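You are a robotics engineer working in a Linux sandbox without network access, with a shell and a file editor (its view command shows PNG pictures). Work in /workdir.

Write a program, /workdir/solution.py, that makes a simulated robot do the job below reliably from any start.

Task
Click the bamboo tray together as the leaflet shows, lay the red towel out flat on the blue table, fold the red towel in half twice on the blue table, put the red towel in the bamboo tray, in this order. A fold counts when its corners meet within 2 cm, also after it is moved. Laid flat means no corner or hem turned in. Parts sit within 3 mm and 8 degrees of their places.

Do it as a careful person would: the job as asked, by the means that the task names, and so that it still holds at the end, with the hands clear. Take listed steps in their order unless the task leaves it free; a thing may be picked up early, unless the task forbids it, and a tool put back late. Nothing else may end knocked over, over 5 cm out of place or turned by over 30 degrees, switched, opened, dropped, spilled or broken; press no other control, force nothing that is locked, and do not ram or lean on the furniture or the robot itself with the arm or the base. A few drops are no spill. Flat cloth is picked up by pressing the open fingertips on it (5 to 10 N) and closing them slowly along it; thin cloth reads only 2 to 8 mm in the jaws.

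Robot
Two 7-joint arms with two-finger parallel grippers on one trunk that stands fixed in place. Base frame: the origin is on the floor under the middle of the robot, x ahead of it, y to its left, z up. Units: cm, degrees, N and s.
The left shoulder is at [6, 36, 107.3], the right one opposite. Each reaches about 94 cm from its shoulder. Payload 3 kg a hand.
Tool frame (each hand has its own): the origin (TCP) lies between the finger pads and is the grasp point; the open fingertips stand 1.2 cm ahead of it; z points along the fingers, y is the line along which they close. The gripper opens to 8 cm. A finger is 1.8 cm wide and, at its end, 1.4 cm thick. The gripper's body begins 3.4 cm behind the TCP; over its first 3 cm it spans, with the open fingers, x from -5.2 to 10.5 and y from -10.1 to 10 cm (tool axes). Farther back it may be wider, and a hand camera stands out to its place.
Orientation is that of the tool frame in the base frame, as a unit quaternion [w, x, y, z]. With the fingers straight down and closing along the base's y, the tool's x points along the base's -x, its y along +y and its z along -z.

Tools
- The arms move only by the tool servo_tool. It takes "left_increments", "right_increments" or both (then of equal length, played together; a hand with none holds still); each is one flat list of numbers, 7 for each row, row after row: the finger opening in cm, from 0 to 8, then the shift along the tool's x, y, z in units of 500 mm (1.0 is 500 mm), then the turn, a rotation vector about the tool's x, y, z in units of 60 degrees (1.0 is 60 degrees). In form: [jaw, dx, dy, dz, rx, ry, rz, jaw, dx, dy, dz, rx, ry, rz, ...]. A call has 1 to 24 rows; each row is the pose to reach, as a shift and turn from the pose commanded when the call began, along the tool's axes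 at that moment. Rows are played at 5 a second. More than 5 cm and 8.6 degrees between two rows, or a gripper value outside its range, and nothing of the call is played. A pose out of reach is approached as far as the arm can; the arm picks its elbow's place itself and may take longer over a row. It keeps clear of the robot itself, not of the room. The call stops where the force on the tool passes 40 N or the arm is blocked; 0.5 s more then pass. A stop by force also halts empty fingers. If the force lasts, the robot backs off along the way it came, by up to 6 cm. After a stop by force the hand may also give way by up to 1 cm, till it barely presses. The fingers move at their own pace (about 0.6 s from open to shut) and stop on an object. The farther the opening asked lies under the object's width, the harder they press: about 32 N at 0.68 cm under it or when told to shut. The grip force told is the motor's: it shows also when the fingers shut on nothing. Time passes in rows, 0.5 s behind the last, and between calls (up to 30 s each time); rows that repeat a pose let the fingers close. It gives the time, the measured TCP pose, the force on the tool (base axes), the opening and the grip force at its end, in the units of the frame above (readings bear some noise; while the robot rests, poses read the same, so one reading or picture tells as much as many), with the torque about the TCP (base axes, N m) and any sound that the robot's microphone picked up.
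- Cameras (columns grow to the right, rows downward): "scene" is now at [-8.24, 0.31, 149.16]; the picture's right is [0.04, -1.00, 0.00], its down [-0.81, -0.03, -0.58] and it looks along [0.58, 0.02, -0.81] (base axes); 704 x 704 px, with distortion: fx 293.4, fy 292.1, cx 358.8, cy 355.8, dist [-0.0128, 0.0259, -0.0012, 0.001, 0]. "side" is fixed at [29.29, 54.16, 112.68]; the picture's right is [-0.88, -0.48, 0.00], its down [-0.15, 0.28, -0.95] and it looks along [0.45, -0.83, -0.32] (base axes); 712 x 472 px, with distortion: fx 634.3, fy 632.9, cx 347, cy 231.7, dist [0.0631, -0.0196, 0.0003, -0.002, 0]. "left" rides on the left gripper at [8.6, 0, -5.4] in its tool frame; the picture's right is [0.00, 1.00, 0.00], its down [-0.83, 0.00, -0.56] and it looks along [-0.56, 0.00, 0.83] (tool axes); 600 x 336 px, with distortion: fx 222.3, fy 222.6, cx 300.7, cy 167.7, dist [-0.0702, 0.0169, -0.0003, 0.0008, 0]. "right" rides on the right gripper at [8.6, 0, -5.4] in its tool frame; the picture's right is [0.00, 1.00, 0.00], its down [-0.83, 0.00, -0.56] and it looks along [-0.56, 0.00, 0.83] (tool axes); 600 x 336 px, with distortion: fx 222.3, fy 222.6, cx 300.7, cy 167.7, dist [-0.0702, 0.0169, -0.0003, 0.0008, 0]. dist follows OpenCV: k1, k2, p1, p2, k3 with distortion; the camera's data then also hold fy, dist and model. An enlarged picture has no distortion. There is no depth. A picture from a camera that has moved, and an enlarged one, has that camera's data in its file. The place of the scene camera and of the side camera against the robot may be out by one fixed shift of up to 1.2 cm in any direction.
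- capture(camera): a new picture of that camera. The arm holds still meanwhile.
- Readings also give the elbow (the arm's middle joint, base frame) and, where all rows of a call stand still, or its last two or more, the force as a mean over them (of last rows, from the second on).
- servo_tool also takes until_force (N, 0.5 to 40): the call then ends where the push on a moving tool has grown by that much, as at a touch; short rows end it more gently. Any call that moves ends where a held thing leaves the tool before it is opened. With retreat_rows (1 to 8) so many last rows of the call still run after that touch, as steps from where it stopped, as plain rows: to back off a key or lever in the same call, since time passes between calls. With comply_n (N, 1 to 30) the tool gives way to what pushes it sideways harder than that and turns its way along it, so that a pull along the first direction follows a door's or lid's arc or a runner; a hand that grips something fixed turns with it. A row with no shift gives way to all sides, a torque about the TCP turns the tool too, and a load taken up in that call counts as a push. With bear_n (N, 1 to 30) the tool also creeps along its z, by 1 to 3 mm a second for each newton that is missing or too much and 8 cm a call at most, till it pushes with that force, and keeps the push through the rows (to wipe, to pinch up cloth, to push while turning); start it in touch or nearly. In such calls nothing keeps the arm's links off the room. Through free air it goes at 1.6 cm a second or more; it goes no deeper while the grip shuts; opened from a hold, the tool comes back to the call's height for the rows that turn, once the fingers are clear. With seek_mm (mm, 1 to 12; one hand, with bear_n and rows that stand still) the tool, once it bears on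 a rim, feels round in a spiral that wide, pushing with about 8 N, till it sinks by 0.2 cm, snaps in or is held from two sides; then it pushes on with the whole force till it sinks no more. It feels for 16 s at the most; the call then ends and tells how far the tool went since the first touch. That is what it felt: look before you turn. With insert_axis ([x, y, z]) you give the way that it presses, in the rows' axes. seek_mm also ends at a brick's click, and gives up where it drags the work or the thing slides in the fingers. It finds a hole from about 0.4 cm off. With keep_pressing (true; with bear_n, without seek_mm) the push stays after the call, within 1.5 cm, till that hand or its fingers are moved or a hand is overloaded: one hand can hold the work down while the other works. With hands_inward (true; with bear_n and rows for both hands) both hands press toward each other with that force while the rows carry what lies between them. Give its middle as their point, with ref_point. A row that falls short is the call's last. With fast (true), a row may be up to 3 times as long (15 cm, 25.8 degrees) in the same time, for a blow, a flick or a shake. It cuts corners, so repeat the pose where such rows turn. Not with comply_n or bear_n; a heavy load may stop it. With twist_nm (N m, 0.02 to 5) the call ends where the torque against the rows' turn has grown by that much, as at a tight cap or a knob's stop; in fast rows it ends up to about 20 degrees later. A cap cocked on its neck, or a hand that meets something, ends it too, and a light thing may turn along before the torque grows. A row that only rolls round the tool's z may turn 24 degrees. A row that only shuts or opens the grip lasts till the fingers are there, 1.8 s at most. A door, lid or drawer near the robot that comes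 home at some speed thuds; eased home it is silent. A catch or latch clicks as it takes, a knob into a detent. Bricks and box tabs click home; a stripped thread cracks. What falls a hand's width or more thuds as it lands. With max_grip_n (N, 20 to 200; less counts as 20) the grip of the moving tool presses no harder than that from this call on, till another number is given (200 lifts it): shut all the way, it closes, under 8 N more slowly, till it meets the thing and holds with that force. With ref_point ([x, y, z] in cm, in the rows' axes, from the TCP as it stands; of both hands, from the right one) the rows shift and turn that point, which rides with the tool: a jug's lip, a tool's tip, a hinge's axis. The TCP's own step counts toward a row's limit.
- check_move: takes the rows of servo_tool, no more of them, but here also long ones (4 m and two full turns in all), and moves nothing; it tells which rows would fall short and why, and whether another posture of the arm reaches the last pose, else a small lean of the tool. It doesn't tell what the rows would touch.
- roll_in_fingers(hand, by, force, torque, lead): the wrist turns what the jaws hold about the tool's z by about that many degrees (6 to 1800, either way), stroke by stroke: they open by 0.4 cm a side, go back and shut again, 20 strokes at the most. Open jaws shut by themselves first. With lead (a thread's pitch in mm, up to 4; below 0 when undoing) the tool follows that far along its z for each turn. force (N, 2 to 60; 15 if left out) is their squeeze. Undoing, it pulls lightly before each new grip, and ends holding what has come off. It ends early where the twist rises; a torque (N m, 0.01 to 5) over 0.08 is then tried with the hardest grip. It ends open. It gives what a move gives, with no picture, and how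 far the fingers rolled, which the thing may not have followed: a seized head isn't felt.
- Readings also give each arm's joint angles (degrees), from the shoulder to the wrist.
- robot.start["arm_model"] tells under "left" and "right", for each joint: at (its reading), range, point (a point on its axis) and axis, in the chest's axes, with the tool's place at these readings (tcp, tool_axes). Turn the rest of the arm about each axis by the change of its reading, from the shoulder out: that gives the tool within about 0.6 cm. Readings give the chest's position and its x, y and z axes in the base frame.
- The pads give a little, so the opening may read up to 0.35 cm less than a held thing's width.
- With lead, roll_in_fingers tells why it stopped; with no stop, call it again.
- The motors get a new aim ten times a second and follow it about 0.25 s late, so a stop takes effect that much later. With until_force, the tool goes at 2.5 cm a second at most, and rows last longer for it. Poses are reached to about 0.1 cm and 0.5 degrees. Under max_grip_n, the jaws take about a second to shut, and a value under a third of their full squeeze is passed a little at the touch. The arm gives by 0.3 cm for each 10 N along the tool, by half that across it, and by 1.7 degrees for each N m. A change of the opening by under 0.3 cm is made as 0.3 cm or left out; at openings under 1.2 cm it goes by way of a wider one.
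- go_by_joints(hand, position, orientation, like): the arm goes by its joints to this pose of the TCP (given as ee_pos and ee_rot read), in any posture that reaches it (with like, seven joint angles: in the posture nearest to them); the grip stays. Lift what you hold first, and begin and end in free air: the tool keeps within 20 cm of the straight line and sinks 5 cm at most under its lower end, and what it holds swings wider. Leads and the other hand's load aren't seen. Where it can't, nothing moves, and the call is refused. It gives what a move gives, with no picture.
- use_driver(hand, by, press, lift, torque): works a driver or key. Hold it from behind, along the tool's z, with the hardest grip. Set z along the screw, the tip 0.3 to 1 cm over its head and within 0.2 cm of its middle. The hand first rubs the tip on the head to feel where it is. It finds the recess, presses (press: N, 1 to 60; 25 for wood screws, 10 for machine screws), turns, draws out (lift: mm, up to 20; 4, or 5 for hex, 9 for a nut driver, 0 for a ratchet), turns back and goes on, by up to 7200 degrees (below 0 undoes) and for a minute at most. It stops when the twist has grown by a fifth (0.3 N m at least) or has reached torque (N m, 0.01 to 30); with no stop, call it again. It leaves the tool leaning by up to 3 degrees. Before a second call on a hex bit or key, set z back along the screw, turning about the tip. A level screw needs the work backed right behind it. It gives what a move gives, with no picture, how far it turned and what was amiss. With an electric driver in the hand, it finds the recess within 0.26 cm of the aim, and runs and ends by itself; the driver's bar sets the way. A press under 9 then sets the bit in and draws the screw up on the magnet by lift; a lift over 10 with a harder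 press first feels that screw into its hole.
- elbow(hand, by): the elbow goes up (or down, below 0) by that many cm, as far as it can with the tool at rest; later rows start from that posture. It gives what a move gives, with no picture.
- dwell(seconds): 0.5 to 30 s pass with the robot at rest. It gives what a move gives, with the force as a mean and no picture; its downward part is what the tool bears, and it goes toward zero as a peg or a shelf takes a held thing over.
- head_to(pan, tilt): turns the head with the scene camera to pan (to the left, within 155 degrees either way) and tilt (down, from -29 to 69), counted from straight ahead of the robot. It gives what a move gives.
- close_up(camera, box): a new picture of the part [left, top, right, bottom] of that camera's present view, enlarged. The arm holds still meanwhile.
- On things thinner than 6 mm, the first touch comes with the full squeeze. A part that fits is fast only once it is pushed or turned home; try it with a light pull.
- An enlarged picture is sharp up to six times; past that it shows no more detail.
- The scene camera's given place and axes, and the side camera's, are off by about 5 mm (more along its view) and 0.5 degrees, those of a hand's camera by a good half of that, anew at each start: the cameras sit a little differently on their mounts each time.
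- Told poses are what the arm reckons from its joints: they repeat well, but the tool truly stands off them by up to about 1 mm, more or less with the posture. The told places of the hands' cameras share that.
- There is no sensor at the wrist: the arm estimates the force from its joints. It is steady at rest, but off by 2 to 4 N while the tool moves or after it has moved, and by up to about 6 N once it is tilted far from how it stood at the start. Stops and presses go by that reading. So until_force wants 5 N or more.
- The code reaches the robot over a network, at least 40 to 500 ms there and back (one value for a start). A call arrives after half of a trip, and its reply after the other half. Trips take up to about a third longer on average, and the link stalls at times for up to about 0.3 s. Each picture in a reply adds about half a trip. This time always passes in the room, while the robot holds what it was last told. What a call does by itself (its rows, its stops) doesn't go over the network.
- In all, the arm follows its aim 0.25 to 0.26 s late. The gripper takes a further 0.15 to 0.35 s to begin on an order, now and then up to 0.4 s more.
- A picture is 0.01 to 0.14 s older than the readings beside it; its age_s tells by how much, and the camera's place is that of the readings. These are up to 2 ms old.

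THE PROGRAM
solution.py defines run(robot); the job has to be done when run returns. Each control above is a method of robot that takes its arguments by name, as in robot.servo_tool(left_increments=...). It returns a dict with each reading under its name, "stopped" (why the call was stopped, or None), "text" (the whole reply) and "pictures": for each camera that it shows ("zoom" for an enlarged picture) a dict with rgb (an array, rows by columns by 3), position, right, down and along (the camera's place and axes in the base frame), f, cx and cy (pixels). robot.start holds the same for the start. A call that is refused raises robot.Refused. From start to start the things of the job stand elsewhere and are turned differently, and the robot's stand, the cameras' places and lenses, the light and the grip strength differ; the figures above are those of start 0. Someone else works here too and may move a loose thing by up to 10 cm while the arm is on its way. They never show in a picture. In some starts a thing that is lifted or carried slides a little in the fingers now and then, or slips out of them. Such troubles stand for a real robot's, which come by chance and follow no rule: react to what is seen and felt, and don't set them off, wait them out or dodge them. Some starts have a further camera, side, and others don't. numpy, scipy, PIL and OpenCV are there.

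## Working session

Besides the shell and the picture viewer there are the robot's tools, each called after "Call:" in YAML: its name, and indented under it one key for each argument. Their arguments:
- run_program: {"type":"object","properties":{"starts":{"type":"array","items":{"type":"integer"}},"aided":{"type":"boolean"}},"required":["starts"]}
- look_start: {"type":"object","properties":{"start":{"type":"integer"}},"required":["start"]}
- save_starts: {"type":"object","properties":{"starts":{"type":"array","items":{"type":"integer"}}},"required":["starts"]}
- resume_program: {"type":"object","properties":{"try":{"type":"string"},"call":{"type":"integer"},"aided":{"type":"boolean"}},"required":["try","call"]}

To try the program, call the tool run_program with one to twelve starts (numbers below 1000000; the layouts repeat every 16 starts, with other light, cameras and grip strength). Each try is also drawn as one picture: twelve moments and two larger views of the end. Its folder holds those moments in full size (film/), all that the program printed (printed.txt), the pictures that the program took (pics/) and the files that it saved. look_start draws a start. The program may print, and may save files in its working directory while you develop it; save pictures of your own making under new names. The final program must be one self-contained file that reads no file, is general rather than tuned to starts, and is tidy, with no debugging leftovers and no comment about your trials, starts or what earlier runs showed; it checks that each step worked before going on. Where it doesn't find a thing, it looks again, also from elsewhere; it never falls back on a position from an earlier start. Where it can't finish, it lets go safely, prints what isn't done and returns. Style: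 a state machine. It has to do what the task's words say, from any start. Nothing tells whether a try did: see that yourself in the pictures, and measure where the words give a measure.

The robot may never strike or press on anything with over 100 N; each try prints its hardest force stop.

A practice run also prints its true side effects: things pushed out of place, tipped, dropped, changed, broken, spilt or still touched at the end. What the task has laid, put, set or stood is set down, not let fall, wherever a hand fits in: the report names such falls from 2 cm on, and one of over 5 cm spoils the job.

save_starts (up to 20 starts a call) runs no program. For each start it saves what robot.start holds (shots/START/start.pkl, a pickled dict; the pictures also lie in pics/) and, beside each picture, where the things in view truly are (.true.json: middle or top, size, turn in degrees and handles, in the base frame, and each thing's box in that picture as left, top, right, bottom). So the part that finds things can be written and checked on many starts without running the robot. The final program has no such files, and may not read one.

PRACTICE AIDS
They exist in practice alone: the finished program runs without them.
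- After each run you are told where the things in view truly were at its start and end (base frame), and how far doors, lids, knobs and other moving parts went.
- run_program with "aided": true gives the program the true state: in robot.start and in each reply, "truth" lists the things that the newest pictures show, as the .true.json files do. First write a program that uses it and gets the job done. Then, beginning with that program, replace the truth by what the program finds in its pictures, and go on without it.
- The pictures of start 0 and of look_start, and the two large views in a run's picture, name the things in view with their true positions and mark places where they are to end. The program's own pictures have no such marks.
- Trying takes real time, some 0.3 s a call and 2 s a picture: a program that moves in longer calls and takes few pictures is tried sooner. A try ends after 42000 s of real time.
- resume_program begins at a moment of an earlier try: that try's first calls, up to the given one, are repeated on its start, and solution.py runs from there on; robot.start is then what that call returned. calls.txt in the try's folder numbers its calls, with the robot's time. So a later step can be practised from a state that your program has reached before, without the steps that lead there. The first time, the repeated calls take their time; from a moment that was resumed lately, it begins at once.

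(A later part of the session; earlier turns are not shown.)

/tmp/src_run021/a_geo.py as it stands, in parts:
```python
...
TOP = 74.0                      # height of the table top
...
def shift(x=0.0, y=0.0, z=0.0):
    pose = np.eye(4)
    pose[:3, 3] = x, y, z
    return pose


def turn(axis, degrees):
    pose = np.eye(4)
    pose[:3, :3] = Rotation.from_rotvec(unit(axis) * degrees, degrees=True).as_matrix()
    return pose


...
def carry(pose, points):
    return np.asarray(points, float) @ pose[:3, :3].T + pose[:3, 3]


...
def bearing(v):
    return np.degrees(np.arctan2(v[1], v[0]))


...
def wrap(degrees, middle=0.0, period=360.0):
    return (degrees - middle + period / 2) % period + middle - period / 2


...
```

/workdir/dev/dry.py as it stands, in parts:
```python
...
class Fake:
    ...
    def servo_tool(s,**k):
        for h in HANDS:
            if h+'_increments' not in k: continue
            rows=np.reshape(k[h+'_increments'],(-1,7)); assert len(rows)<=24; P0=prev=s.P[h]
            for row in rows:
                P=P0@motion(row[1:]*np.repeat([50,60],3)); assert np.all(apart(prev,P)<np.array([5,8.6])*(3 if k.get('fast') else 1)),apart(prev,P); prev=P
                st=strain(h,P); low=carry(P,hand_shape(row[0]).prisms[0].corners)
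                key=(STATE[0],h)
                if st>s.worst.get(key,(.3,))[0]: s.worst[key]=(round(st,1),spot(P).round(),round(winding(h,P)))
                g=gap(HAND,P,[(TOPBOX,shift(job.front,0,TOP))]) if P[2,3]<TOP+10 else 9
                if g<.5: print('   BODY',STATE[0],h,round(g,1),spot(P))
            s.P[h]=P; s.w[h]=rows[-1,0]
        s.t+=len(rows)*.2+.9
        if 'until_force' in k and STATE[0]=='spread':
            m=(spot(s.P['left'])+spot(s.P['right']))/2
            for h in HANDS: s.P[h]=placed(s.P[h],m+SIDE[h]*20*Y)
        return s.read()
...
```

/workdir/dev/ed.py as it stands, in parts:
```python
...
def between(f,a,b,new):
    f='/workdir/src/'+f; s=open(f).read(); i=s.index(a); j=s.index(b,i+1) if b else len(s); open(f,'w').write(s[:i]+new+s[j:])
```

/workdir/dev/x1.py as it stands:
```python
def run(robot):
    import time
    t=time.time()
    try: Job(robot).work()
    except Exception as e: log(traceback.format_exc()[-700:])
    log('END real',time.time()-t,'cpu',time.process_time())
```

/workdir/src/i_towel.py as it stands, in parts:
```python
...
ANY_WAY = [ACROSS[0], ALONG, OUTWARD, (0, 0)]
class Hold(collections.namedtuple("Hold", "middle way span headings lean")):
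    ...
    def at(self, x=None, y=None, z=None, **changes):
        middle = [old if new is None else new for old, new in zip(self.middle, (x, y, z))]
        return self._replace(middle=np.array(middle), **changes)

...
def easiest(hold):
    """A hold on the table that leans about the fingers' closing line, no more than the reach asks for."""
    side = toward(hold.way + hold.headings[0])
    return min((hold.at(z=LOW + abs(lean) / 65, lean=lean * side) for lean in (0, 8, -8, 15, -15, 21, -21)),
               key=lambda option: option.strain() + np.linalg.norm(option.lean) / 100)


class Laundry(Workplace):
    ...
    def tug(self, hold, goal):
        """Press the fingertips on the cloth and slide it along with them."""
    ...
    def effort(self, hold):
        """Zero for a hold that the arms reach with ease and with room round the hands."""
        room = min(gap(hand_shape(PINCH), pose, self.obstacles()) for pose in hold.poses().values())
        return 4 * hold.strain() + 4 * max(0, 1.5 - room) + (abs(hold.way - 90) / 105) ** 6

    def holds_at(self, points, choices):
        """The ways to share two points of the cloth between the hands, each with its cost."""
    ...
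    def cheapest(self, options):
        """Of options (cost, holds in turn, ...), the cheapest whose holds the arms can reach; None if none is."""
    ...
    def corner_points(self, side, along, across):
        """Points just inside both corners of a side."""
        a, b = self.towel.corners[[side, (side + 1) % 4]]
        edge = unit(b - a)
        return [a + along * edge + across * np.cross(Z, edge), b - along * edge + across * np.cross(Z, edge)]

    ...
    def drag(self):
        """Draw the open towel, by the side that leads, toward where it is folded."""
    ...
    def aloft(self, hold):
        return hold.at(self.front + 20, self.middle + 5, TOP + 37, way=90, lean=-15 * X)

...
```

```bash
cd /workdir && cat src/d_find.py dev/lib.py dev/show.py dev/ed.py dev/build.py dev/ids.py; ls runs | tail -30; nproc
```

```text
# ---------------------------------------------------------------- finding things

def cells(x, y, step, height=0.0):
    return grid(np.arange(*x, step), np.arange(*y, step), [height])


def on_table(table, points, margin=0.0):
    local = carry(inverse(table), points)
    return (np.abs(local[..., 0] - TABLE_SIZE[0] / 2) < TABLE_SIZE[0] / 2 - margin) & (
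        np.abs(local[..., 1]) < TABLE_SIZE[1] / 2 - margin)


def patches(view, wanted, height, step, join=1):
    """Connected patches of a mask on the level plane at a height, as points, largest first."""
    xs, ys = np.arange(15, 120, step), np.arange(-90, 90, step)
    points = grid(xs, ys, [height]).reshape(len(xs), len(ys), 3)
    mask = wanted(points, view.project(points)).astype(np.uint8)
    count, labels = cv2.connectedComponents(cv2.morphologyEx(mask, cv2.MORPH_CLOSE, disc(join)))
    return sorted((points[labels == k] for k in range(1, count)), key=len, reverse=True)


def find_table(view):
    """The table's pose: its origin is the middle of its front edge."""
    return search(view, TABLE, [shift(0, 0, TOP)], cells((20, 60), (-35, 35), 0.7), view.colour("table"), 0.7)


def find_leaflet(view, table):
    poses = [table @ turn(Z, yaw) for yaw in np.arange(-24, 25, 3.0)]
    return search(view, LEAFLET, poses, cells((28, 62), (-42, 42), 1.0), view.colour("paper"), 1.0)


def find_tray(view, table):
    colour = view.colour("tray")
    found = patches(view, lambda p, uv: (sample(colour, uv) > 0.5) & on_table(table, p, 2.5), TOP + RIM / 2, 0.5)
    if not found:
        return None, 0.0
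    (x, y), _, yaw = cv2.minAreaRect(found[0][:, :2].astype(np.float32))
    poses = [shift(x, y, TOP) @ turn(Z, yaw + quarter + extra) for quarter in range(0, 360, 90) for extra in (-3, 0, 3)]
    return search(view, TRAY, poses, cells((-4, 4.1), (-4, 4.1), 0.5), colour, 0.5, count=2)


def resting(kind, lying, yaw, floor=TOP):
    """The pose of a part whose middle is over the base origin, standing or lying on its side."""
    shape = SHAPES[kind]
    height = shape.high[1] if lying else shape.middle[2]
    return shift(0, 0, floor + height) @ turn(Z, yaw) @ turn(X, (94 if kind == "rail" else 90) * lying) @ shift(*-shape.middle)


def middle_of(kind, pose):
    return carry(pose, SHAPES[kind].middle)


def is_lying(pose):
    return pose[2, 2] < 0.7


def covered(view, things, margin):
    """A mask of the pixels that known things (shape, pose) take up, with a margin in pixels."""
    mask = np.zeros(view.light.shape, np.uint8)
    for shape, pose in things:
        for prism in shape.prisms:
            corners = view.project(carry(pose, prism.corners))
            cv2.fillConvexPoly(mask, cv2.convexHull(np.rint(np.clip(corners, -9999, 9999)).astype(np.int32)), 1)
    return cv2.dilate(mask, disc(margin)) > 0


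def towel_mask(view, scale):
    """The red of the towel and the cream lines in it, but not dark things that lie on it."""
    red = cv2.morphologyEx((view.colour("towel") > 0.5).astype(np.uint8), cv2.MORPH_OPEN, disc(1))
    around = blur(view.light * red, 2 * scale) / (blur(red.astype(np.float32), 2 * scale) + 1e-6)
    lines = (view.light > around + 0.1) | (view.colour("towel") > 0.2)
    return (cv2.morphologyEx(red, cv2.MORPH_CLOSE, disc(1.2 * scale)) > 0) & lines


def in_tray(tray, points, margin=0.0):
    local = carry(inverse(tray), points)
    return (np.abs(local[..., 0]) < 14.4 - margin) & (np.abs(local[..., 1]) < 11 - margin)


def part_colour(view, kind, point, tray):
    """Where a view has the colour of a part; in front of the tray, the part has to stand out from bamboo."""
    differs = ramp(view.red - 0.3 * view.yellow, 0.22, 0.27) if kind == "board" else ramp(view.yellow, 0.36, 0.26)
    return np.where(covered(view, [(TRAY, tray)], 0), differs, view.colour(kind, view.scale(point)))


def find_part(view, kind, middle, floor, region, tray, others):
    """The likeliest pose of a kind of part in a region of a floor, and its score; others are known things."""
    scale = view.scale(middle)
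    unexplained = ~covered(view, others + [(TRAY, tray)] * int(floor == TOP), 3)
    free = unexplained & ~towel_mask(view, scale)
    colour = part_colour(view, kind, middle, tray) * free
    edges = blur(np.abs(view.grain(1)) * free, 0.6 * scale)
    hint = (blur(colour, 1) > 0.5) & (edges > 0.06)
    if kind == "block":
        hint |= (edges > 0.15) & free & (view.colour("table") > 0.5)
    found = [(None, 0.0)]
    for lying in (False, True):
        poses = [resting(kind, lying, yaw, floor) for yaw in range(0, 360 if lying else 180, 5)]
        for patch in patches(view, lambda points, uv: sample(hint, uv) & region(points),
                             middle_of(kind, poses[0])[2], 0.45, 3)[:5]:
            if len(patch) > 15:
                found.append(search(view, SHAPES[kind], poses, patch * [1, 1, 0], colour, 0.45, 3, (), unexplained))
    return max(found, key=lambda item: item[1])


def widest_four(hull):
    """The four points of a convex ring that span the largest area: near left, near right, far right, far left."""
    lever = np.cross(hull[None, :, None] - hull[:, None, None], hull[None, None] - hull[:, None, None])[..., 2]
    a, c = np.unravel_index(np.ptp(lever, axis=2).argmax(), lever.shape[:2])
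    four = hull[[a, lever[a, c].argmin(), c, lever[a, c].argmax()]]
    return max((np.roll(four, k, 0) for k in range(4)),
               key=lambda ring: sum(corner @ toward(135 + 90 * k) for k, corner in enumerate(ring)))


class Outline:
    """The towel as it shows from above: its area, its four outermost corners in turn and how it fills them."""

    def __init__(self, view, place, height=TOP, step=0.25):
        xs, ys = np.arange(place.front - 12, place.front + 72, step), np.arange(-85, 85, step)
        points = grid(xs, ys, [height]).reshape(len(xs), len(ys), 3)
        uv = view.project(points).astype(np.float32)
        red, blue = (cv2.remap(view.colour(name).astype(np.float32), uv, None, cv2.INTER_LINEAR) > 0.5
                     for name in ("towel", "table"))
        red = cv2.morphologyEx(red.astype(np.uint8), cv2.MORPH_OPEN, disc(1))
        hem = (cv2.dilate(red, disc(1.3 / step)) > 0) & ~blue & place.bare(points, 0.4)
        mask = cv2.morphologyEx(red | hem, cv2.MORPH_CLOSE, disc(0.8 / step))
        rims, _ = cv2.findContours(mask, cv2.RETR_EXTERNAL, cv2.CHAIN_APPROX_NONE)
        rim = max(rims, key=cv2.contourArea, default=None)
        if rim is None or cv2.contourArea(rim) * step ** 2 < 60:
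            raise Trouble("the towel is not in sight")
        self.cloth = points[cv2.drawContours(0 * mask, [rim], 0, 1, -1) > 0]
        self.rim = points[rim[:, 0, 1], rim[:, 0, 0]]
        self.area = len(self.cloth) * step ** 2
        self.corners = widest_four(self.rim[cv2.convexHull(rim, returnPoints=False)[:, 0]])
        self.sides = np.linalg.norm(np.roll(self.corners, -1, 0) - self.corners, axis=1)
        self.first = int(self.sides[1::2].sum() > self.sides[::2].sum())        # the first long side
        within = np.linalg.norm(self.cloth - self.corners[:, None], axis=2) < 7
        self.flaws = np.abs(within.sum(1) * step ** 2 - 43)
        self.dent = -Prism(self.corners - Z * 50, Z * 100).distance(self.rim).min()

    def square_corner(self, k):
        """A corner of an outline that lies square to the table, from the two edges that meet in it."""
        near = self.rim[np.linalg.norm(self.rim - self.corners[k], axis=1) < 6]
        outward = toward(135 + 90 * k).round() + Z
        return np.sort(near * outward, 0)[-len(near) // 3:].mean(0) * outward
import glob,sys,os
sys.path.insert(0,'/workdir/dev')
for _f in sorted(glob.glob('/workdir/src/[a-y]_*.py')): exec(compile(open(_f).read(),_f,'exec'))
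from data import *
from mont import mont
def thing(T,name): return [t for t in T if t['name']==name and ('centre' in t or name=='blue table')]
NAMES={'board':'back board','block':'name block','rail':'black side rail'}
np.set_printoptions(precision=2,suppress=True,linewidth=200)
def draw(v,items,k=1,g=0.7):
    im=cv2.resize(bright(v.rgb[...,::-1],g),None,fx=k,fy=k,interpolation=cv2.INTER_CUBIC)
    for sh,pose in items:
        _,uv,_,w=v.outline(sh,pose)
        for p,ww in zip(uv,w): cv2.circle(im,tuple(np.round(((p+.5)*k-.5)*16).astype(int)),12,(0,255,0) if ww>.9 else (0,200,255),-1,cv2.LINE_AA,4)
    return im
def crop(v,im,pt,r,k=1):
    c=v.project(np.array(pt,float))*k; s=r*v.scale(np.array(pt,float))*k
    return cv2.getRectSubPix(im,(int(2*s),int(2*s)),tuple(map(float,c)))
import pickle
def lastrun(start=None):
    return sorted(glob.glob('/workdir/runs/*_start%s'%('*' if start is None else start)))[-1]
def records(run):
    out={}
    with open(run+'/views.pkl','rb') as f:
        while True:
            try: r=pickle.load(f)
            except EOFError: return out
            out[r['n']]=r
def view_of(r,error=None):
    z=dict(r['pic']); z['rgb']=cv2.imdecode(z['rgb'],1); v=View(z,r['error'] if error is None else error,r['tint']); v.truth=r['truth']; v.n=r['n']; return v
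def log(*a): print(*['%.2f'%x if isinstance(x,(float,np.floating)) else x for x in a])
exec(open('/workdir/dev/devtools.py').read().split('DEVNAMES')[0].join(['','']) if 0 else 'DEVNAMES'+open('/workdir/dev/devtools.py').read().split('DEVNAMES',1)[1])
def held_records(run):
    H={}
    with open(run+'/held.pkl','rb') as f:
        while True:
            try: h=pickle.load(f); H[h[0]]=h
            except EOFError: return H
class FakeArms:
    def __init__(s,r): s.r=r
    def pose(s,h): return s.r['pose'][h]
    def width(s,h): return s.r['width'][h]
"""show.py start|runfolder n1 n2 ... [-w width] [-c cols]"""
from lib import *
a=sys.argv[1:]; w=500;c=3
if '-w' in a: k=a.index('-w'); w=int(a[k+1]); del a[k:k+2]
if '-c' in a: k=a.index('-c'); c=int(a[k+1]); del a[k:k+2]
ims=[]
for x in a:
    if ':' in x:
        s,x=x.split(':'); R=records('/workdir/runs/'+s if '_' in s else lastrun(s)); tag=s
    for n in x.split(','):
        r=R[int(n)]; im=bright(cv2.imdecode(r['pic']['rgb'],1)[...,::-1],.7).copy(); cv2.putText(im,f'{tag}:{n} t={r["t"]:.0f}',(4,18),0,.6,(0,255,255),2); ims.append(im)
mont(ims,'/workdir/dev/m.png',c,w)
def sub(f,a,b):
    f='/workdir/src/'+f; s=open(f).read(); assert s.count(a)==1,(f,s.count(a),a); open(f,'w').write(s.replace(a,b))
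def between(f,a,b,new):
    f='/workdir/src/'+f; s=open(f).read(); i=s.index(a); j=s.index(b,i+1) if b else len(s); open(f,'w').write(s[:i]+new+s[j:])
"""build.py [final] [extra dev files...]"""
import sys,glob,re
a=sys.argv[1:]; src=''.join(open(f).read() for f in sorted(glob.glob('/workdir/src/[a-z]_*.py')))
if a[:1]==['final']: src=''.join(l for l in src.splitlines(True) if '#DEV' not in l)
else: src+='\n'+''.join(open('/workdir/dev/'+f).read()+'\n' for f in ['devtools.py']+a)
compile(src,'solution.py','exec'); open('/workdir/solution.py','w').write(src)
IDS={3: [52.14, 11.83, 106.92, 51.14, -28.52, 106.15], 84: [59.77, 14.09, 105.53, 50.34, -33.45, 106.83], 56: [48.09, 6.69, 97.99, 44.99, -30.75, 98.8], 64: [40.86, 3.89, 105.21, 50.04, -48.56, 104.17], 162: [52.38, 17.93, 106.57, 59.23, -29.99, 106.21], 23: [50.35, 12.06, 98.19, 45.53, -26.04, 101.59], 8: [40.82, 4.62, 108.58, 49.24, -38.14, 102.53], 5: [61.43, 19.81, 97.98, 57.39, -30.55, 102.47], 17: [63.0, 18.38, 105.91, 58.84, -36.3, 99.23], 132: [49.51, 14.62, 98.86, 46.7, -29.75, 107.97], 98: [47.59, 19.86, 103.73, 56.55, -33.55, 101.33], 26: [58.35, 10.97, 103.43, 49.48, -41.31, 100.87], 27: [63.61, 20.79, 108.61, 50.39, -20.95, 101.66], 21: [53.79, 10.68, 106.39, 56.72, -26.14, 101.24], 9: [50.24, 17.37, 100.84, 53.42, -28.39, 100.68], 48: [61.09, 10.41, 108.78, 39.28, -39.8, 104.82], 2: [63.7, 19.47, 98.36, 58.87, -36.9, 97.89], 68: [63.56, 15.09, 103.1, 55.09, -31.92, 101.92], 11: [49.54, 13.65, 101.04, 48.84, -29.74, 105.27], 25: [63.02, 24.04, 98.95, 58.02, -25.95, 103.16], 13: [58.08, 20.94, 99.36, 52.55, -22.95, 108.19], 6: [56.68, 13.37, 106.63, 57.71, -31.66, 108.48], 180: [55.69, 17.06, 104.32, 51.7, -29.95, 102.86], 14: [63.39, 20.85, 98.6, 54.36, -30.77, 102.73], 19: [65.7, 18.6, 108.29, 50.18, -27.6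, 99.6], 80: [65.95, 3.12, 98.8, 41.15, -34.55, 102.21], 130: [58.77, 20.45, 105.3, 52.86, -22.36, 102.36], 29: [58.61, 21.59, 105.75, 50.05, -27.21, 98.21], 100: [48.97, 15.89, 102.06, 57.66, -38.42, 106.9], 30: [58.24, 12.16, 102.76, 42.68, -31.65, 105.11], 72: [58.63, 11.25, 106.72, 42.05, -35.17, 106.44], 24: [62.23, 10.74, 102.48, 47.05, -43.3, 102.86], 36: [58.0, 16.63, 105.15, 50.39, -34.41, 99.6], 164: [54.09, 13.25, 101.84, 56.32, -33.47, 105.82], 178: [50.46, 19.91, 101.86, 48.43, -24.14, 97.88], 148: [63.06, 21.76, 103.55, 54.49, -28.29, 102.32], 52: [64.89, 25.22, 100.71, 55.5, -35.11, 101.92], 66: [65.81, 18.56, 106.98, 56.22, -27.36, 105.51], 7: [57.97, 13.51, 104.64, 57.0, -34.09, 99.11], 0: [48.0, 6.73, 101.44, 41.08, -40.36, 107.73], 116: [58.51, 16.05, 101.14, 46.33, -28.17, 106.65], 31: [40.88, 3.7, 106.77, 38.49, -38.63, 102.04], 22: [62.44, 11.04, 99.06, 45.67, -35.02, 104.8], 20: [60.65, 24.84, 102.76, 45.73, -24.98, 104.91], 146: [65.08, 24.36, 106.43, 49.32, -21.26, 98.7], 10: [52.85, 13.99, 100.06, 52.44, -35.53, 108.37], 18: [51.13, 15.49, 103.74, 55.62, -24.39, 108.21], 15: [63.25, 4.31, 100.13, 50.38, -39.26, 99.38], 32: [65.44, 3.78, 104.83, 38.77, -37.99, 101.69], 88: [48.32, 4.07, 97.95, 40.14, -33.71, 105.89], 12: [49.89, 12.76, 103.68, 52.65, -29.17, 100.62], 16: [61.29, 3.69, 99.98, 46.87, -36.74, 99.95], 50: [58.09, 21.81, 107.78, 46.98, -22.76, 103.03], 114: [64.49, 14.63, 102.2, 53.71, -28.09, 102.47], 4: [55.64, 13.78, 106.06, 54.29, -23.32, 103.89], 40: [40.68, 5.95, 107.23, 37.45, -36.07, 102.65], 1: [48.16, 5.95, 103.86, 46.78, -35.17, 98.47], 28: [63.73, 26.91, 104.01, 55.29, -30.6, 106.26], 82: [59.01, 16.23, 100.2, 52.97, -27.23, 104.24], 34: [49.2, 14.88, 101.66, 48.5, -21.42, 98.81]}
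def start_id(robot):
    v=np.array(list(robot.start["left_ee_pos"])+list(robot.start["right_ee_pos"]))
    return min(IDS,key=lambda k:np.abs(v-IDS[k]).sum())
017_start96
017_start97
017_start99
018_start112
018_start113
018_start115
018_start116
018_start117
018_start120
018_start121
018_start123
018_start124
018_start125
018_start126
018_start127
019_start2
020_start15
020_start2
021_start0
021_start1
021_start10
021_start12
021_start14
021_start15
021_start2
021_start4
021_start5
021_start6
021_start7
021_start9
2
```

```bash
cd /workdir && sed -i "s/if 'until_force' in k and STATE\[0\]=='spread'/if k.get('until_force')==5 and STATE[0]=='spread'/" dev/dry.py && python3 dev/dry.py 2>&1 | cut -c1-220 | head -150
```

```text
##### 45.3 -15 flat A
  towel 0 1.01 [49.62 35.34 49.62 35.34] [2.12 2.12 3.   3.  ] 0.19
   seen [ 49.05  33.5   52.55 -16.    87.8  -13.5   84.3   36.  ] true
== drag 0
   option 35.82 Hold([66.83 32.56 75.02] way 4 span 30.3 (180, 180) lean [-20.95  -1.49])
  tugged [(array([81.22, 40.68, 74.77]), array([0, 0, 0])), (array([50.38, 40.68, 74.77]), array([0, 0, 0]))]
  towel 0 1.00 [49.75 35.25 49.75 35.25] [3. 3. 3. 3.] -0.00
   seen [47.8  42.   47.8  -7.75 83.05 -7.75 83.05 42.  ] true
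  slack [0.15 0.15 0.15 0.15 0.15 0.15] 0
== fold 15
  crease Hold([65.42 17.12 74.95] way 0 span 30.2 (180, 180) lean [-19.  -0.]) bow 0.00
  pinch [('left', array([80.55, 17.12, 74.95]), 0.25), ('right', array([50.3 , 17.12, 74.95]), 0.25)]
   BODY fold left 0.3 [80.3   1.71 76.06]
   BODY fold left 0.3 [80.3  -0.29 76.06]
   BODY fold left 0.3 [80.3  -0.29 76.06]
   BODY fold left 0.5 [80.3  -1.62 76.23]
  towel 0 0.50 [25.02 35.27 24.77 35.26] [4.   3.06 3.88 1.94] 0.19
   seen [47.55 24.   48.55 -1.   83.8   0.25 82.8  25.  ] true
  front edge [47.67 24.   74.  ] [48.3  -0.86 74.  ] depth [35.37 35.37] front 45.30
== draw_to_edge 40
  tugged [(array([48.  , 21.62, 74.45]), array([0, 0, 0])), (array([48.  ,  1.75, 74.45]), array([0, 0, 0]))]
  towel 0 0.50 [24.75 35.   24.75 35.  ] [1.31 1.31 3.   3.  ] -0.00
   seen [43.8  24.5  43.8  -0.25 78.8  -0.25 78.8  24.5 ] true
  front edge [43.42 24.5  74.  ] [43.42 -0.25 74.  ] depth [35.37 35.37] front 45.30
== fold_again 52
  posture left [ 27 -42   0 155   0  67  26] [0. 0.]
  posture right [-27 -42   0 155   0  67 -26] [0. 0.]
  clamped [(0.25, array([0, 0, 0])), (0.25, array([0, 0, 0]))] [45.4 22.2 74.6]
  out 0 1.98 [74.12 22.2  88.  ] tail [48.3 24.5 74. ] [48.3  -0.25 74.  ]
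  towel 0 0.25 [24.75 17.5  24.75 17.5 ] [3. 3. 3. 3.] -0.00
   seen [48.05 24.5  48.05 -0.25 65.55 -0.25 65.55 24.5 ] true
  front edge [48.05 24.5  74.  ] [48.05 -0.25 74.  ] depth [17.5 17.5] front 45.30
== draw_to_edge 87
  tugged [(array([48.  , 22.  , 74.45]), array([0, 0, 0])), (array([48.  ,  2.25, 74.45]), array([0, 0, 0]))]
  towel 0 0.25 [24.25 17.5  24.75 17.5 ] [1.31 1.31 3.   3.  ] -0.00
   seen [43.55 24.25 43.55  0.   61.05 -0.25 61.05 24.5 ] true
  front edge [43.55 24.5  74.  ] [43.55 -0.25 74.  ] depth [17.5 17.5] front 45.30
== stow 100
  tray [ 59.8  -37.93  74.  ] 90.00 goal [ 59.8  -20.38  74.  ] False
  towel 0 0.25 [24.25 17.5  24.75 17.5 ] [1.31 1.31 3.   3.  ] -0.00
   seen [43.55 24.25 43.55  0.   61.05 -0.25 61.05 24.5 ] true
  front edge [43.55 24.5  74.  ] [43.55 -0.25 74.  ] depth [17.5 17.5] front 45.30
== stow 100
  tray [ 59.8  -20.38  74.  ] 90.00 goal [ 59.8  -20.38  74.  ] True
  posture left [ 27 -42   0 155   0  67  26] [0. 0.]
  posture right [-27 -42   0 155   0  67 -26] [0. 0.]
  clamped [(0.25, array([0, 0, 0])), (0.25, array([0, 0, 0]))] [45.4 22.2 74.6]
  towel 0 0.25 [24.25 17.5  24.75 17.5 ] [1.31 1.31 3.   3.  ] -0.00
   seen [43.55 24.25 43.55  0.   61.05 -0.25 61.05 24.5 ] true
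FINAL 0 [ 59.8  -20.38  74.  ]
129 {('drag', 'right'): (np.float64(7.5), array([50., 41., 76.]), -60), ('judge_towel', 'right'): (np.float64(7.1), array([50., 41., 96.]), -60), ('fold', 'left'): (np.float64(1.2), array([80., -4., 77.]), -28), ('judge_
##### 30.3 -5 turned A
  towel 0 1.00 [49.64 35.11 49.53 35.33] [3.19 2.38 2.38 3.  ] 0.17
   seen [26.55 42.5  48.55 -2.   80.05 13.5  58.3  58.  ] true
== drag 0
   option 15.36 Hold([60.44  7.66 75.02] way 212 span 25.0 (0, 0) lean [-17.84 -11.07])
  tugged [(array([ 35.5 , -15.5 ,  74.45]), array([0, 0, 0])), (array([ 60.86, -13.  ,  74.45]), array([0, 0, 0]))]
  towel 0 1.00 [49.75 35.25 49.75 35.25] [3. 3. 3. 3.] -0.00
   seen [ 32.8   31.    32.8  -18.75  68.05 -18.75  68.05  31.  ] true
  slack [0.15 0.15 0.15 0.15 0.15 0.15] 0
== fold 16
  crease Hold([50.42  6.12 74.95] way 0 span 30.2 (180, 180) lean [-19.  -0.]) bow 0.00
  pinch [('left', array([65.55,  6.12, 74.95]), 0.25), ('right', array([35.3 ,  6.12, 74.95]), 0.25)]
   BODY fold left 0.3 [65.3  -9.24 76.06]
   BODY fold left 0.3 [ 65.3  -11.24  76.06]
   BODY fold left 0.3 [ 65.3  -11.24  76.06]
   BODY fold left 0.5 [ 65.3  -12.57  76.23]
  towel 0 0.51 [25.02 35.27 25.02 35.27] [3.88 3.06 3.88 3.06] 0.19
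   seen [ 32.55  13.    33.55 -12.    68.8  -10.75  67.8   14.25] true
  front edge [32.68 13.03 74.  ] [ 33.3  -11.86  74.  ] depth [35.37 35.37] front 30.30
== draw_to_edge 40
  tugged [(array([33.  , 10.65, 74.45]), array([0, 0, 0])), (array([33.  , -9.25, 74.45]), array([0, 0, 0]))]
  towel 0 0.50 [24.75 35.   24.75 35.  ] [1.25 1.25 3.   3.  ] -0.00
   seen [ 28.8   13.5   28.8  -11.25  63.8  -11.25  63.8   13.5 ] true
  front edge [28.43 13.5  74.  ] [ 28.43 -11.25  74.  ] depth [35.37 35.37] front 30.30
== fold_again 52
  posture left [ 27 -42   0 155   0  67  26] [0. 0.]
  posture right [-27 -42   0 155   0  67 -26] [0. 0.]
  clamped [(0.25, array([0, 0, 0])), (0.25, array([0, 0, 0]))] [30.4 11.2 74.6]
  out 0 1.97 [59.12 11.2  88.  ] tail [33.3 13.5 74. ] [ 33.3  -11.25  74.  ]
  towel 0 0.25 [24.75 17.5  24.75 17.5 ] [3. 3. 3. 3.] -0.00
   seen [ 33.05  13.5   33.05 -11.25  50.55 -11.25  50.55  13.5 ] true
  front edge [33.05 13.5  74.  ] [ 33.05 -11.25  74.  ] depth [17.5 17.5] front 30.30
== draw_to_edge 86
  tugged [(array([33.  , 11.  , 74.45]), array([0, 0, 0])), (array([33.  , -8.75, 74.45]), array([0, 0, 0]))]
  towel 0 0.25 [24.25 17.5  24.75 17.5 ] [1.25 1.25 3.   3.  ] -0.00
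   seen [ 28.55  13.25  28.55 -11.    46.05 -11.25  46.05  13.5 ] true
  front edge [28.55 13.5  74.  ] [ 28.55 -11.25  74.  ] depth [17.5 17.5] front 30.30
== stow 98
  tray [ 44.8  -48.88  74.  ] 90.00 goal [ 44.8  -31.38  74.  ] False
  towel 0 0.25 [24.25 17.5  24.75 17.5 ] [1.25 1.25 3.   3.  ] -0.00
   seen [ 28.55  13.25  28.55 -11.    46.05 -11.25  46.05  13.5 ] true
  front edge [28.55 13.5  74.  ] [ 28.55 -11.25  74.  ] depth [17.5 17.5] front 30.30
== stow 98
  tray [ 44.8  -31.38  74.  ] 90.00 goal [ 44.8  -31.38  74.  ] True
  posture left [ 27 -42   0 155   0  67  26] [0. 0.]
  posture right [-27 -42   0 155   0  67 -26] [0. 0.]
  clamped [(0.25, array([0, 0, 0])), (0.25, array([0, 0, 0]))] [30.4 11.2 74.6]
  towel 0 0.25 [24.25 17.5  24.75 17.5 ] [1.25 1.25 3.   3.  ] -0.00
   seen [ 28.55  13.25  28.55 -11.    46.05 -11.25  46.05  13.5 ] true
FINAL 0 [ 44.8  -31.38  74.  ]
128 {('drag', 'right'): (np.float64(0.4), array([71., 14., 76.]), -6), ('fold_again', 'left'): (np.float64(0.9), array([28., 11., 87.]), 41), ('stow', 'left'): (np.float64(0.9), array([28., 11., 87.]), 41), ('stow', 'rig
##### 40.3 5 heap A
  towel 0 0.22 [19. 20. 19. 20.] [3. 3. 3. 3.] -0.00
   seen [54.3 34.5 54.3 15.5 74.3 15.5 74.3 34.5] true
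== spread 0
  from above [54.3 34.5 54.3 15.5 74.3 15.5 74.3 34.5] [3. 3. 3. 3.]
   option -7.05 Hold([64.3  16.7  74.82] way 0 span 28.0 (90, 270) lean [-0. -8.])
  hold Hold([64.3  16.7  74.82] way 0 span 13.6 (90, 270) lean [-0. -8.]) B
  pinch [('right', array([57.5 , 16.7 , 74.82]), 0.25)]
  pinch [('left', array([71.1 , 16.7 , 74.82]), 0.25)]
  stretched 39.50 0.25 0.25 [0 0 0] [0 0 0]
  towel 0 0.97 [49.75 34.   49.75 34.  ] [3. 3. 3. 3.] -0.00
   seen [ 43.3   38.25  43.3  -11.5   77.3  -11.5   77.3   38.25] true
  slack [0.15 0.15 0.15 1.4  1.4  1.4 ] 0
== smooth 55
   option -2.40 Hold([60.3  13.38 74.82] way 0 span 29.6 (180, 180) lean [-8.  0.])
  tugged [(array([76.2 , 13.38, 74.57]), array([0, 0, 0])), (array([44.4 , 13.38, 74.57]), array([0, 0, 0]))]
  towel 0 1.00 [49.75 35.25 49.75 35.25] [3. 3. 3. 3.] -0.00
   seen [ 42.8   38.25  42.8  -11.5   78.05 -11.5   78.05  38.25] true
  slack [0.15 0.15 0.15 0.15 0.15 0.15] 1
== fold 67
  crease Hold([60.42 13.38 74.95] way 0 span 30.2 (180, 180) lean [-19.  -0.]) bow 0.00
  pinch [('left', array([75.55, 13.38, 74.95]), 0.25), ('right', array([45.3 , 13.38, 74.95]), 0.25)]
   BODY fold left 0.3 [75.3  -1.94 76.06]
   BODY fold left 0.3 [75.3  -3.94 76.06]
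   BODY fold left 0.3 [75.3  -3.94 76.06]
   BODY fold left 0.5 [75.3  -5.27 76.23]
  towel 0 0.51 [25.02 35.27 25.02 35.27] [3.88 3.06 3.88 3.06] 0.19
   seen [42.55 20.25 43.55 -4.75 78.8  -3.5  77.8  21.5 ] true
  front edge [42.67 20.28 74.  ] [43.3  -4.61 74.  ] depth [35.37 35.37] front 40.30
== draw_to_edge 92
  tugged [(array([43.  , 17.9 , 74.45]), array([0, 0, 0])), (array([43.  , -2.  , 74.45]), array([0, 0, 0]))]
  towel 0 0.50 [24.75 35.   24.75 35.  ] [1.31 1.31 3.   3.  ] -0.00
   seen [38.8  20.75 38.8  -4.   73.8  -4.   73.8  20.75] true
  front edge [38.42 20.75 74.  ] [38.42 -4.   74.  ] depth [35.37 35.37] front 40.30
== fold_again 104
  posture left [ 27 -42   0 155   0  67  26] [0. 0.]
  posture right [-27 -42   0 155   0  67 -26] [0. 0.]
  clamped [(0.25, array([0, 0, 0])), (0.25, array([0, 0, 0]))] [40.4  18.45 74.6 ]
  out 0 1.98 [69.12 18.45 88.  ] tail [43.3  20.75 74.  ] [43.3 -4.  74. ]
  towel 0 0.25 [24.75 17.5  24.75 17.5 ] [3. 3. 3. 3.] -0.00
   seen [43.05 20.75 43.05 -4.   60.55 -4.   60.55 20.75] true
  front edge [43.05 20.75 74.  ] [43.05 -4.   74.  ] depth [17.5 17.5] front 40.30
== draw_to_edge 138
  tugged [(array([43.  , 18.25, 74.45]), array([0, 0, 0])), (array([43.  , -1.5 , 74.45]), array([0, 0, 0]))]
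  towel 0 0.25 [24.25 17.5  24.75 17.5 ] [1.31 1.31 3.   3.  ] -0.00
   seen [38.55 20.5  38.55 -3.75 56.05 -4.   56.05 20.75] true
  front edge [38.55 20.75 74.  ] [38.55 -4.   74.  ] depth [17.5 17.5] front 40.30
== stow 150
```

```bash
cd /workdir/dev && python3 - <<'E'
from ed import *
between('i_towel.py','    def drag(self):','    def aloft(', '''    def drag(self):
        """Draw the open towel, by a side that leads, toward where it is folded."""
        towel, options = self.towel, []
        middle, edges = towel.corners.mean(0), np.roll(towel.corners, -1, 0) - towel.corners
        wanted = [self.front + 20.5, np.clip(middle[1], self.middle - 1, self.middle + 9), TOP] - middle
        swing = wrap(90 - bearing(edges[towel.first] - edges[towel.first + 2]), 0, 180)
        for side, edge in enumerate(map(unit, edges)):
            ahead = max(0, wanted @ np.cross(edge, Z))
            way = ahead * np.cross(edge, Z) + np.clip(wanted @ edge, -ahead - 2, ahead + 2) * edge
            for cost, hold in self.holds_at(self.corner_points(side, 2.5, 2.2), ANY_WAY):
                goal = hold.at(*carry(shift(*(middle + way)) @ turn(Z, swing), hold.middle - middle), way=hold.way + swing)
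                goal = easiest(goal.at(span=hold.span + 0.5))
                options.append((cost + self.effort(goal) + np.linalg.norm(wanted - way) - ahead / 5, [hold, goal]))
        option = self.cheapest(options)
        if option is None:
            return self.spread
        self.tug(*option[1])
        return self.judge_towel

''')
E
cd .. && python3 dev/dry.py 2>&1 | grep -A4 -E "^== drag|#####" | grep -E "####|option|tugged|seen" | cut -c1-200; grep -h -B3 -A5 "== drag" runs/021_start1[24]/log.txt | cut -c1-200
```

```text
##### 45.3 -15 flat A
   seen [ 49.05  33.5   52.55 -16.    87.8  -13.5   84.3   36.  ] true
   option 7.06 Hold([83.86 11.09 75.02] way 94 span 44.6 (90, 90) lean [-20.95  -1.48])
  tugged [(array([83.81, 33.81, 74.77]), array([0, 0, 0])), (array([ 83.81, -11.31,  74.77]), array([0, 0, 0]))]
   seen [47.8  42.   47.8  -7.75 83.05 -7.75 83.05 42.  ] true
##### 30.3 -5 turned A
   seen [26.55 42.5  48.55 -2.   80.05 13.5  58.3  58.  ] true
   option 2.90 Hold([41.48 21.23 74.7 ] way 112 span 43.1 (90, 90) lean [-0. -0.])
  tugged [(array([37.7 , 33.39, 74.45]), array([0, 0, 0])), (array([ 34.24, -10.03,  74.45]), array([0, 0, 0]))]
   seen [ 32.8   31.    32.8  -18.75  68.05 -18.75  68.05  31.  ] true
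##### 40.3 5 heap A
   seen [54.3 34.5 54.3 15.5 74.3 15.5 74.3 34.5] true
##### 40.3 -15 heap B
   seen [54.3 14.5 54.3 -4.5 74.3 -4.5 74.3 14.5] true
##### 35.3 0 heap B
   seen [49.3 29.5 49.3 10.5 69.3 10.5 69.3 29.5] true
##### 45.3 -5 heap B
   seen [59.3 24.5 59.3  5.5 79.3  5.5 79.3 24.5] true
##### 45.3 -5 turned B
   seen [41.55 42.5  63.55 -2.   95.05 13.5  73.3  58.  ] true
   option 1.01 Hold([56.48 21.23 74.7 ] way 112 span 43.1 (90, 90) lean [-0. -0.])
  tugged [(array([53.88, 41.95, 74.45]), array([0, 0, 0])), (array([50.42, -1.48, 74.45]), array([0, 0, 0]))]
   seen [47.8  42.   47.8  -7.75 83.05 -7.75 83.05 42.  ] true
 328.6 CLOTH begins
 332.0   towel 40 1.01 [49.52 35.35 47.44 34.5 ] [1.62 0.81 1.12 9.56] 0.91
 332.0    seen [40.83 56.5  54.83  9.   88.58 19.5  74.33 64.75] true [54.8, 8.5, 74.1, 88.6, 19.1, 74.1, 73.2, 66.6, 74.0, 40.5, 56.5, 74.1] 75.70 1.00
 332.0 == drag 4
 332.0   drag 5.30 Hold([71.05 16.35 75.02] way 17 span 30.3 (180, 180) lean [-20.05  -6.24]) Hold([60.82 -7.6  75.02] way 0 span 30.8 (180, 180) lean [-21.    -0.13])
 343.5   tugged [(array([76.46, -7.65, 74.52]), array([-3.1,  0.3,  5.9])), (array([46.07, -7.36, 74.57]), array([ 5.8,  1. , 14.2]))]
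 344.7      ! {} [] [('right', array([0.81, 0.61]))] [('left', [76.16, -7.5, 83.33], [37, 61, -6, 63, -11, 38, 43]), ('right', [45.38, -7.52, 82.94], [-12, 23, 44, 140, -84, 25, 105])]
 348.6   towel 41 1.02 [49.5  35.51 49.52 34.26] [2.69 0.5  1.69 2.38] 0.99
 348.6    seen [43.33 39.75 43.33 -9.75 78.83 -9.   77.58 40.5 ] true [43.3, -10.0, 74.1, 78.7, -9.4, 74.1, 77.8, 40.4, 74.1, 43.0, 40.0, 74.1] 74.50 1.00
--
 322.5 CLOTH begins
 325.8   towel 42 1.00 [45.64 33.85 49.83 35.06] [10.69  2.06  1.25  2.62] 1.38
 325.8    seen [57.99 59.75 40.74 17.5  71.99  4.5  91.74 50.25] true [42.8, 18.5, 69.2, 72.2, 4.2, 74.1, 92.0, 50.1, 74.1, 60.7, 62.8, 71.9] 75.60 1.00
 325.8 == drag 4
 325.8   drag 4.56 Hold([58.89 13.   75.02] way 155 span 25.8 (0, 180) lean [-18.99   8.98]) Hold([67.29 -3.02 75.02] way 178 span 26.3 (0, 180) lean [-20.98   0.92])
 336.8   tugged [(array([54.27, -2.63, 74.49]), array([0.8, 2.7, 2.1])), (array([80.63, -3.72, 74.45]), array([-1.5,  0.1,  4.5]))]
 341.3   elbow left [1.2, 15.9, 132.6] [116.0, 50.8, -146.8, 154.3, 26.5, 73.2, -50.0]
 346.3      ! joints [] [] [('left', [34.96, 50.03, 107.96], [7, -48, -28, 155, -22, 71, -6]), ('right', [34.96, -50.13, 107.71], [-43, -44, 15, 156, 12, 67, -36])]
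 346.3   elbow right [-4.3, -23.51, 135.7] [-42.8, -43.7, 14.9, 155.7, 11.6, 67.3, -36.5]
```

```bash
cd /workdir && cat dev/t25.py | head -30; for s in 7 1 9 0; do echo "#### $s"; grep -n -E "TROUBLE|slip|left the|seen|close|grasp" runs/021_start$s/log.txt | cut -c1-170 | head -24; done
```

```text
from lib import *
for run,ns in (('021_start7',(13,18)),('021_start1',(13,14)),('021_start9',(28,30,37,45,19,20)),('021_start0',(16,))):
    R=records('/workdir/runs/'+run)
    for n in ns:
        v=view_of(R[n]); out=[]
        for t in v.truth:
            if t['name'] in('back board','name block','black side rail','bamboo tray') and 'centre' in t:
                c=np.array(t['centre'],float)
                if t['name']=='bamboo tray': P=c*[1,1,0]+cells((-8,8),(-8,8),.5,74.6)
                elif t['name']=='black side rail': P=c+np.outer(np.linspace(-4,4,9),toward(t['yaw']+90))+[0,0,1.2*(t['tilt']<45)]
                else: P=c+np.outer(np.linspace(-2.5,2.5,9),toward(t['yaw']+90*0))*0
                uv=v.project(P)
                q=(10,50,90) if t['name']=='bamboo tray' else 50
                out.append('%s r%s y%s l%s'%(t['name'][-5:],*(np.round(np.percentile(sample(im,uv),q),2) for im in (v.red,v.yellow,v.light))))
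        print(run,n,R[n]['camera'],' | '.join(out))
#### 7
12:  26.4   seen 8 board 1.51 [71.87 -5.32 74.  ] False err [0.09 0.01 0.  ] yaw -0.4 tilt 0/0.0
13:  26.4   seen 8 block 0.73 [61.98 -2.97 74.  ] False err [-0.81  0.14  0.  ] yaw -2.4 tilt 0/0.0
17:  26.4   grasp [0.31 2.06] [71.87 -5.32 78.7 ] [ 2.68 -7.54  0.  ] 84.61
18:  41.4   close 9 1.56 [-0.04 -0.02 -0.05] err [ 0.05 -0.02  0.  ] yaw -0.5 tilt 0/0.0
19:  41.4   grasp [0.31 2.04] [71.9  -5.35 78.7 ] [ 2.68 -7.54  0.  ] 84.59
23:  57.8      ! {} ['heard: thud', 'stopped in row 6 (right hand): the held thing left the tool; the commanded pose is now the measured one'] [] 
24:  57.8 TROUBLE a hand was stopped on its way: stopped in row 6 (right hand): the held thing left the tool; the commanded pose is now the measured one
28:  60.5   seen 12 board 0.65 [108.08 -39.77  74.  ] False err [-53.97  -0.55  -0.6 ] yaw -20.6 tilt 0/0.0
29:  60.5   seen 12 block 0.86 [62.74 -2.89 74.  ] False err [-0.04  0.12  0.  ] yaw -1.1 tilt 0/0.0
30:  60.5   seen 13 board 0.86 [ 52.04 -26.31  75.2 ] True err [-2.96 -2.    0.02] yaw -0.9 tilt 0/90.0
31:  60.5   seen 14 board 0.68 [108.96 -39.94  74.  ] False err [-54.85  -0.93  -0.6 ] yaw -21.0 tilt 0/0.0
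32:  83.7   seen 16 board 0.74 [89.86 20.33 74.  ] False err [59.77 -2.46 -0.6 ] yaw 49.1 tilt 0/0.0
33:  95.0   seen 17 board 0.73 [107.93 -42.86  74.  ] False err [-54.55  -1.16  -0.6 ] yaw -24.5 tilt 0/0.0
37:  95.0   grasp [ 9.15 -0.75] [ 52.36 -28.89  75.95] [0. 0. 0.] -1.62
38: 105.2   close 18 0.89 [-0.94  0.   -0.  ] err [-3.96 -2.   -0.75] yaw -1.7 tilt 0/90.0
#### 1
12:  25.6   seen 8 board 1.57 [66.47 -9.28 74.  ] False err [ 0.03 -0.17 -0.1 ] yaw -1.1 tilt 1/0.0
16:  25.6   grasp [0.03 3.33] [66.47 -9.28 78.7 ] [0. 0. 0.] 63.03
17:  39.8   close 9 1.45 [0.05 0.1  0.53] err [ 0.08 -0.07 -0.1 ] yaw -0.6 tilt 1/0.0
18:  39.8   grasp [0.03 3.4 ] [66.37 -9.22 78.7 ] [0. 0. 0.] 63.49
22:  54.3      ! {} ['heard: thud', 'stopped in row 5 (right hand): the held thing left the tool; the commanded pose is now the measured one'] [('right', array([2.13, 0.5
23:  54.3 TROUBLE a hand was stopped on its way: stopped in row 5 (right hand): the held thing left the tool; the commanded pose is now the measured one
29:  57.9   seen 12 board 0.74 [105.16 -38.04  74.  ] False err [-55.44 -12.15   1.4 ] yaw -77.6 tilt 90/0.0
30:  57.9   seen 13 board 1.18 [ 50.6  -38.92  75.2 ] True err [ 0.05 -0.    0.13] yaw -0.7 tilt 90/90.0
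34:  57.9   grasp [10.49 -0.91] [ 47.74 -38.87  75.95] [0. 0. 0.] 68.26
35:  71.5   close 14 0.98 [-0.17  0.    0.  ] err [-0.08 -0.   -0.13] yaw 0.2 tilt 90/90.0
#### 9
12:  31.4   seen 8 board 1.52 [76.    1.67 74.  ] False err [0.19 0.06 0.  ] yaw 0.7 tilt 0/0.0
13:  31.4   seen 8 block 0.81 [71.32 -8.91 74.  ] False err [-0.07  0.19  0.  ] yaw -0.5 tilt 0/0.0
20:  61.1   grasp [0.8  1.68] [76.    1.67 78.7 ] [  3.51 -15.61   0.  ] 74.39
21:  66.9   close 11 1.45 [-0.12 -0.07 -0.27] err [ 0.07 -0.02  0.  ] yaw 0.4 tilt 0/0.0
22:  66.9   grasp [0.81 1.6 ] [76.1   1.57 78.7 ] [  3.44 -15.63   0.  ] 74.22
37: 109.8   seen 16 block 1.07 [71.32 -8.9  74.  ] False err [-0.07  0.2   0.  ] yaw -0.4 tilt 0/0.0
41: 109.8   grasp [0.01 1.92] [71.32 -8.9  77.7 ] [0. 0. 0.] -18.91
42: 122.0   close 17 1.17 [ 0.07 -0.05  0.78] err [0.01 0.15 0.  ] yaw 0.4 tilt 0/0.0
43: 122.0   grasp [0.01 1.92] [71.4  -8.95 77.7 ] [0. 0. 0.] -18.08
46: 132.9      ! {} ['stopped in row 5 (right hand): the held thing left the tool; the commanded pose is now the measured one'] [('right', array([17.12, 63.17]))] [('righ
47: 132.9 TROUBLE a hand was stopped on its way: stopped in row 5 (right hand): the held thing left the tool; the commanded pose is now the measured one
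51: 135.7   seen 19 block 1.36 [68.76 -9.99 74.6 ] True err [ 0.03 -0.    0.11] yaw -0.2 tilt 90/90.0
55: 135.7   grasp [0.01 1.25] [68.77 -7.89 75.35] [ 0. -0.  0.] -24.31
56: 148.6   close 20 1.06 [-0.15  0.    0.  ] err [-0.11 -0.    0.07] yaw 0.1 tilt 90/90.0
57: 148.6   grasp [0.01 1.25] [68.91 -7.93 75.35] [0. 0. 0.] -23.93
75: 222.7   seen 25 rail 1.45 [51.38 -5.67 74.  ] False err [-0.2   0.16  0.05] yaw 0.5 tilt 0/0.0
76: 222.7   seen 25 rail 1.29 [64.19  8.65 75.  ] True err [0.17 0.08 0.1 ] yaw -0.2 tilt 94/94.0
80: 222.7   grasp [0.01 2.9 ] [51.38 -5.67 77.  ] [0. 0. 0.] -26.28
81: 232.3   close 26 1.34 [ 0.22 -0.02  0.6 ] err [0.02 0.14 0.05] yaw 1.1 tilt 0/0.0
82: 232.3   grasp [0.01 2.9 ] [51.6  -5.66 77.  ] [0. 0. 0.] -25.55
86: 248.9      ! {} ['stopped in row 6 (right hand): the held thing left the tool; the commanded pose is now the measured one'] [] 
87: 248.9 TROUBLE a hand was stopped on its way: stopped in row 6 (right hand): the held thing left the tool; the commanded pose is now the measured one
91: 251.9   seen 29 rail 1.30 [64.19  8.66 75.  ] True err [0.17 0.08 0.1 ] yaw -0.2 tilt 94/94.0
95: 251.9   grasp [0.23 3.95] [63.73 11.61 75.51] [ 1.53 -9.88  0.  ] -30.69
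#### 0
12:  26.7   seen 8 board 1.59 [ 76.71 -27.47  74.  ] False err [0.13 0.09 0.  ] yaw -0.3 tilt 0/0.0
13:  26.7   seen 8 rail 0.78 [ 75.39 -14.05  74.  ] False err [0.59 1.21 0.95] yaw 21.5 tilt 94/0.0
20:  53.5   grasp [0.04 2.38] [ 76.71 -27.47  78.7 ] [0. 0. 0.] 80.81
21:  58.5   close 11 1.63 [-0.01 -0.07 -0.08] err [0.12 0.03 0.  ] yaw -0.4 tilt 0/0.0
22:  58.5   grasp [0.04 2.38] [ 76.78 -27.48  78.7 ] [0. 0. 0.] 80.74
30:  82.5      ! {'until_force': 12} ['stopped in row 4 (right hand): the held thing left the tool; the commanded pose is now the measured one'] [] 
33:  84.2 TROUBLE the board has not gone down into its slot
39:  88.2   seen 15 board 0.82 [118.14  10.1   74.  ] False err [-37.85 -62.18  -0.6 ] yaw -73.3 tilt 0/0.0
40:  88.2   seen 15 rail 0.78 [ 75.02 -14.02  74.  ] False err [0.97 1.21 0.95] yaw 21.5 tilt 94/0.0
41:  88.2   seen 16 board 0.75 [ 77.98 -48.32  75.2 ] True err [ 3.68 -2.   -2.7 ] yaw 0.6 tilt 0/90.0
42:  88.2   seen 17 board 0.79 [119.14 -43.4   74.  ] False err [-33.14 -19.03  -0.6 ] yaw 90.0 tilt 0/0.0
43:  88.2   seen 17 rail 0.74 [ 75.17 -14.83  74.  ] False err [0.32 2.12 0.95] yaw 9.8 tilt 94/0.0
44:  88.2   seen 18 board 0.87 [118.4   10.11  74.  ] False err [-37.92 -62.3   -0.6 ] yaw -73.4 tilt 0/0.0
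45: 110.4   seen 19 board 0.70 [43.2  17.67 74.6 ] True err [ 72.18  -2.6  -33.92] yaw 17.0 tilt 0/90.0
46: 110.4   seen 19 rail 0.88 [ 76.89 -11.08  75.  ] True err [-0.14  0.06 -0.24] yaw -0.3 tilt 94/94.0
48: 110.4   seen 19 block 0.93 [ 67.88 -29.43  74.  ] False err [ 0.07 -0.    0.  ] yaw 0.6 tilt 0/0.0
49: 119.2   seen 20 board 0.62 [115.2  -44.21  74.  ] False err [ -8.94 -33.02  -0.6 ] yaw 45.4 tilt 0/0.0
50: 119.2   seen 20 rail 0.81 [ 76.87 -11.11  75.  ] True err [-0.15  0.06 -0.2 ] yaw -0.5 tilt 94/94.0
52: 119.2   seen 20 rail 0.72 [94.66 21.28 74.  ] False err [38.52  5.41  0.95] yaw 80.5 tilt 94/0.0
53: 119.2   seen 20 block 0.69 [ 67.76 -29.46  74.  ] False err [0.09 0.11 0.  ] yaw 1.4 tilt 0/0.0
60: 141.3   grasp [76.02  0.96] [118.4   10.11  78.86] [31.94 -9.66  0.  ] 156.39
63: 147.5 TROUBLE the right arm finds no posture: it found no way there; nothing moved
67: 152.3   seen 24 board 0.83 [118.2   10.23  74.  ] False err [-39.54 -56.17  -0.6 ] yaw -73.1 tilt 0/0.0
68: 152.3   seen 24 rail 0.73 [ 74.85 -13.99  74.  ] False err [1.13 1.21 0.95] yaw 21.5 tilt 94/0.0
```

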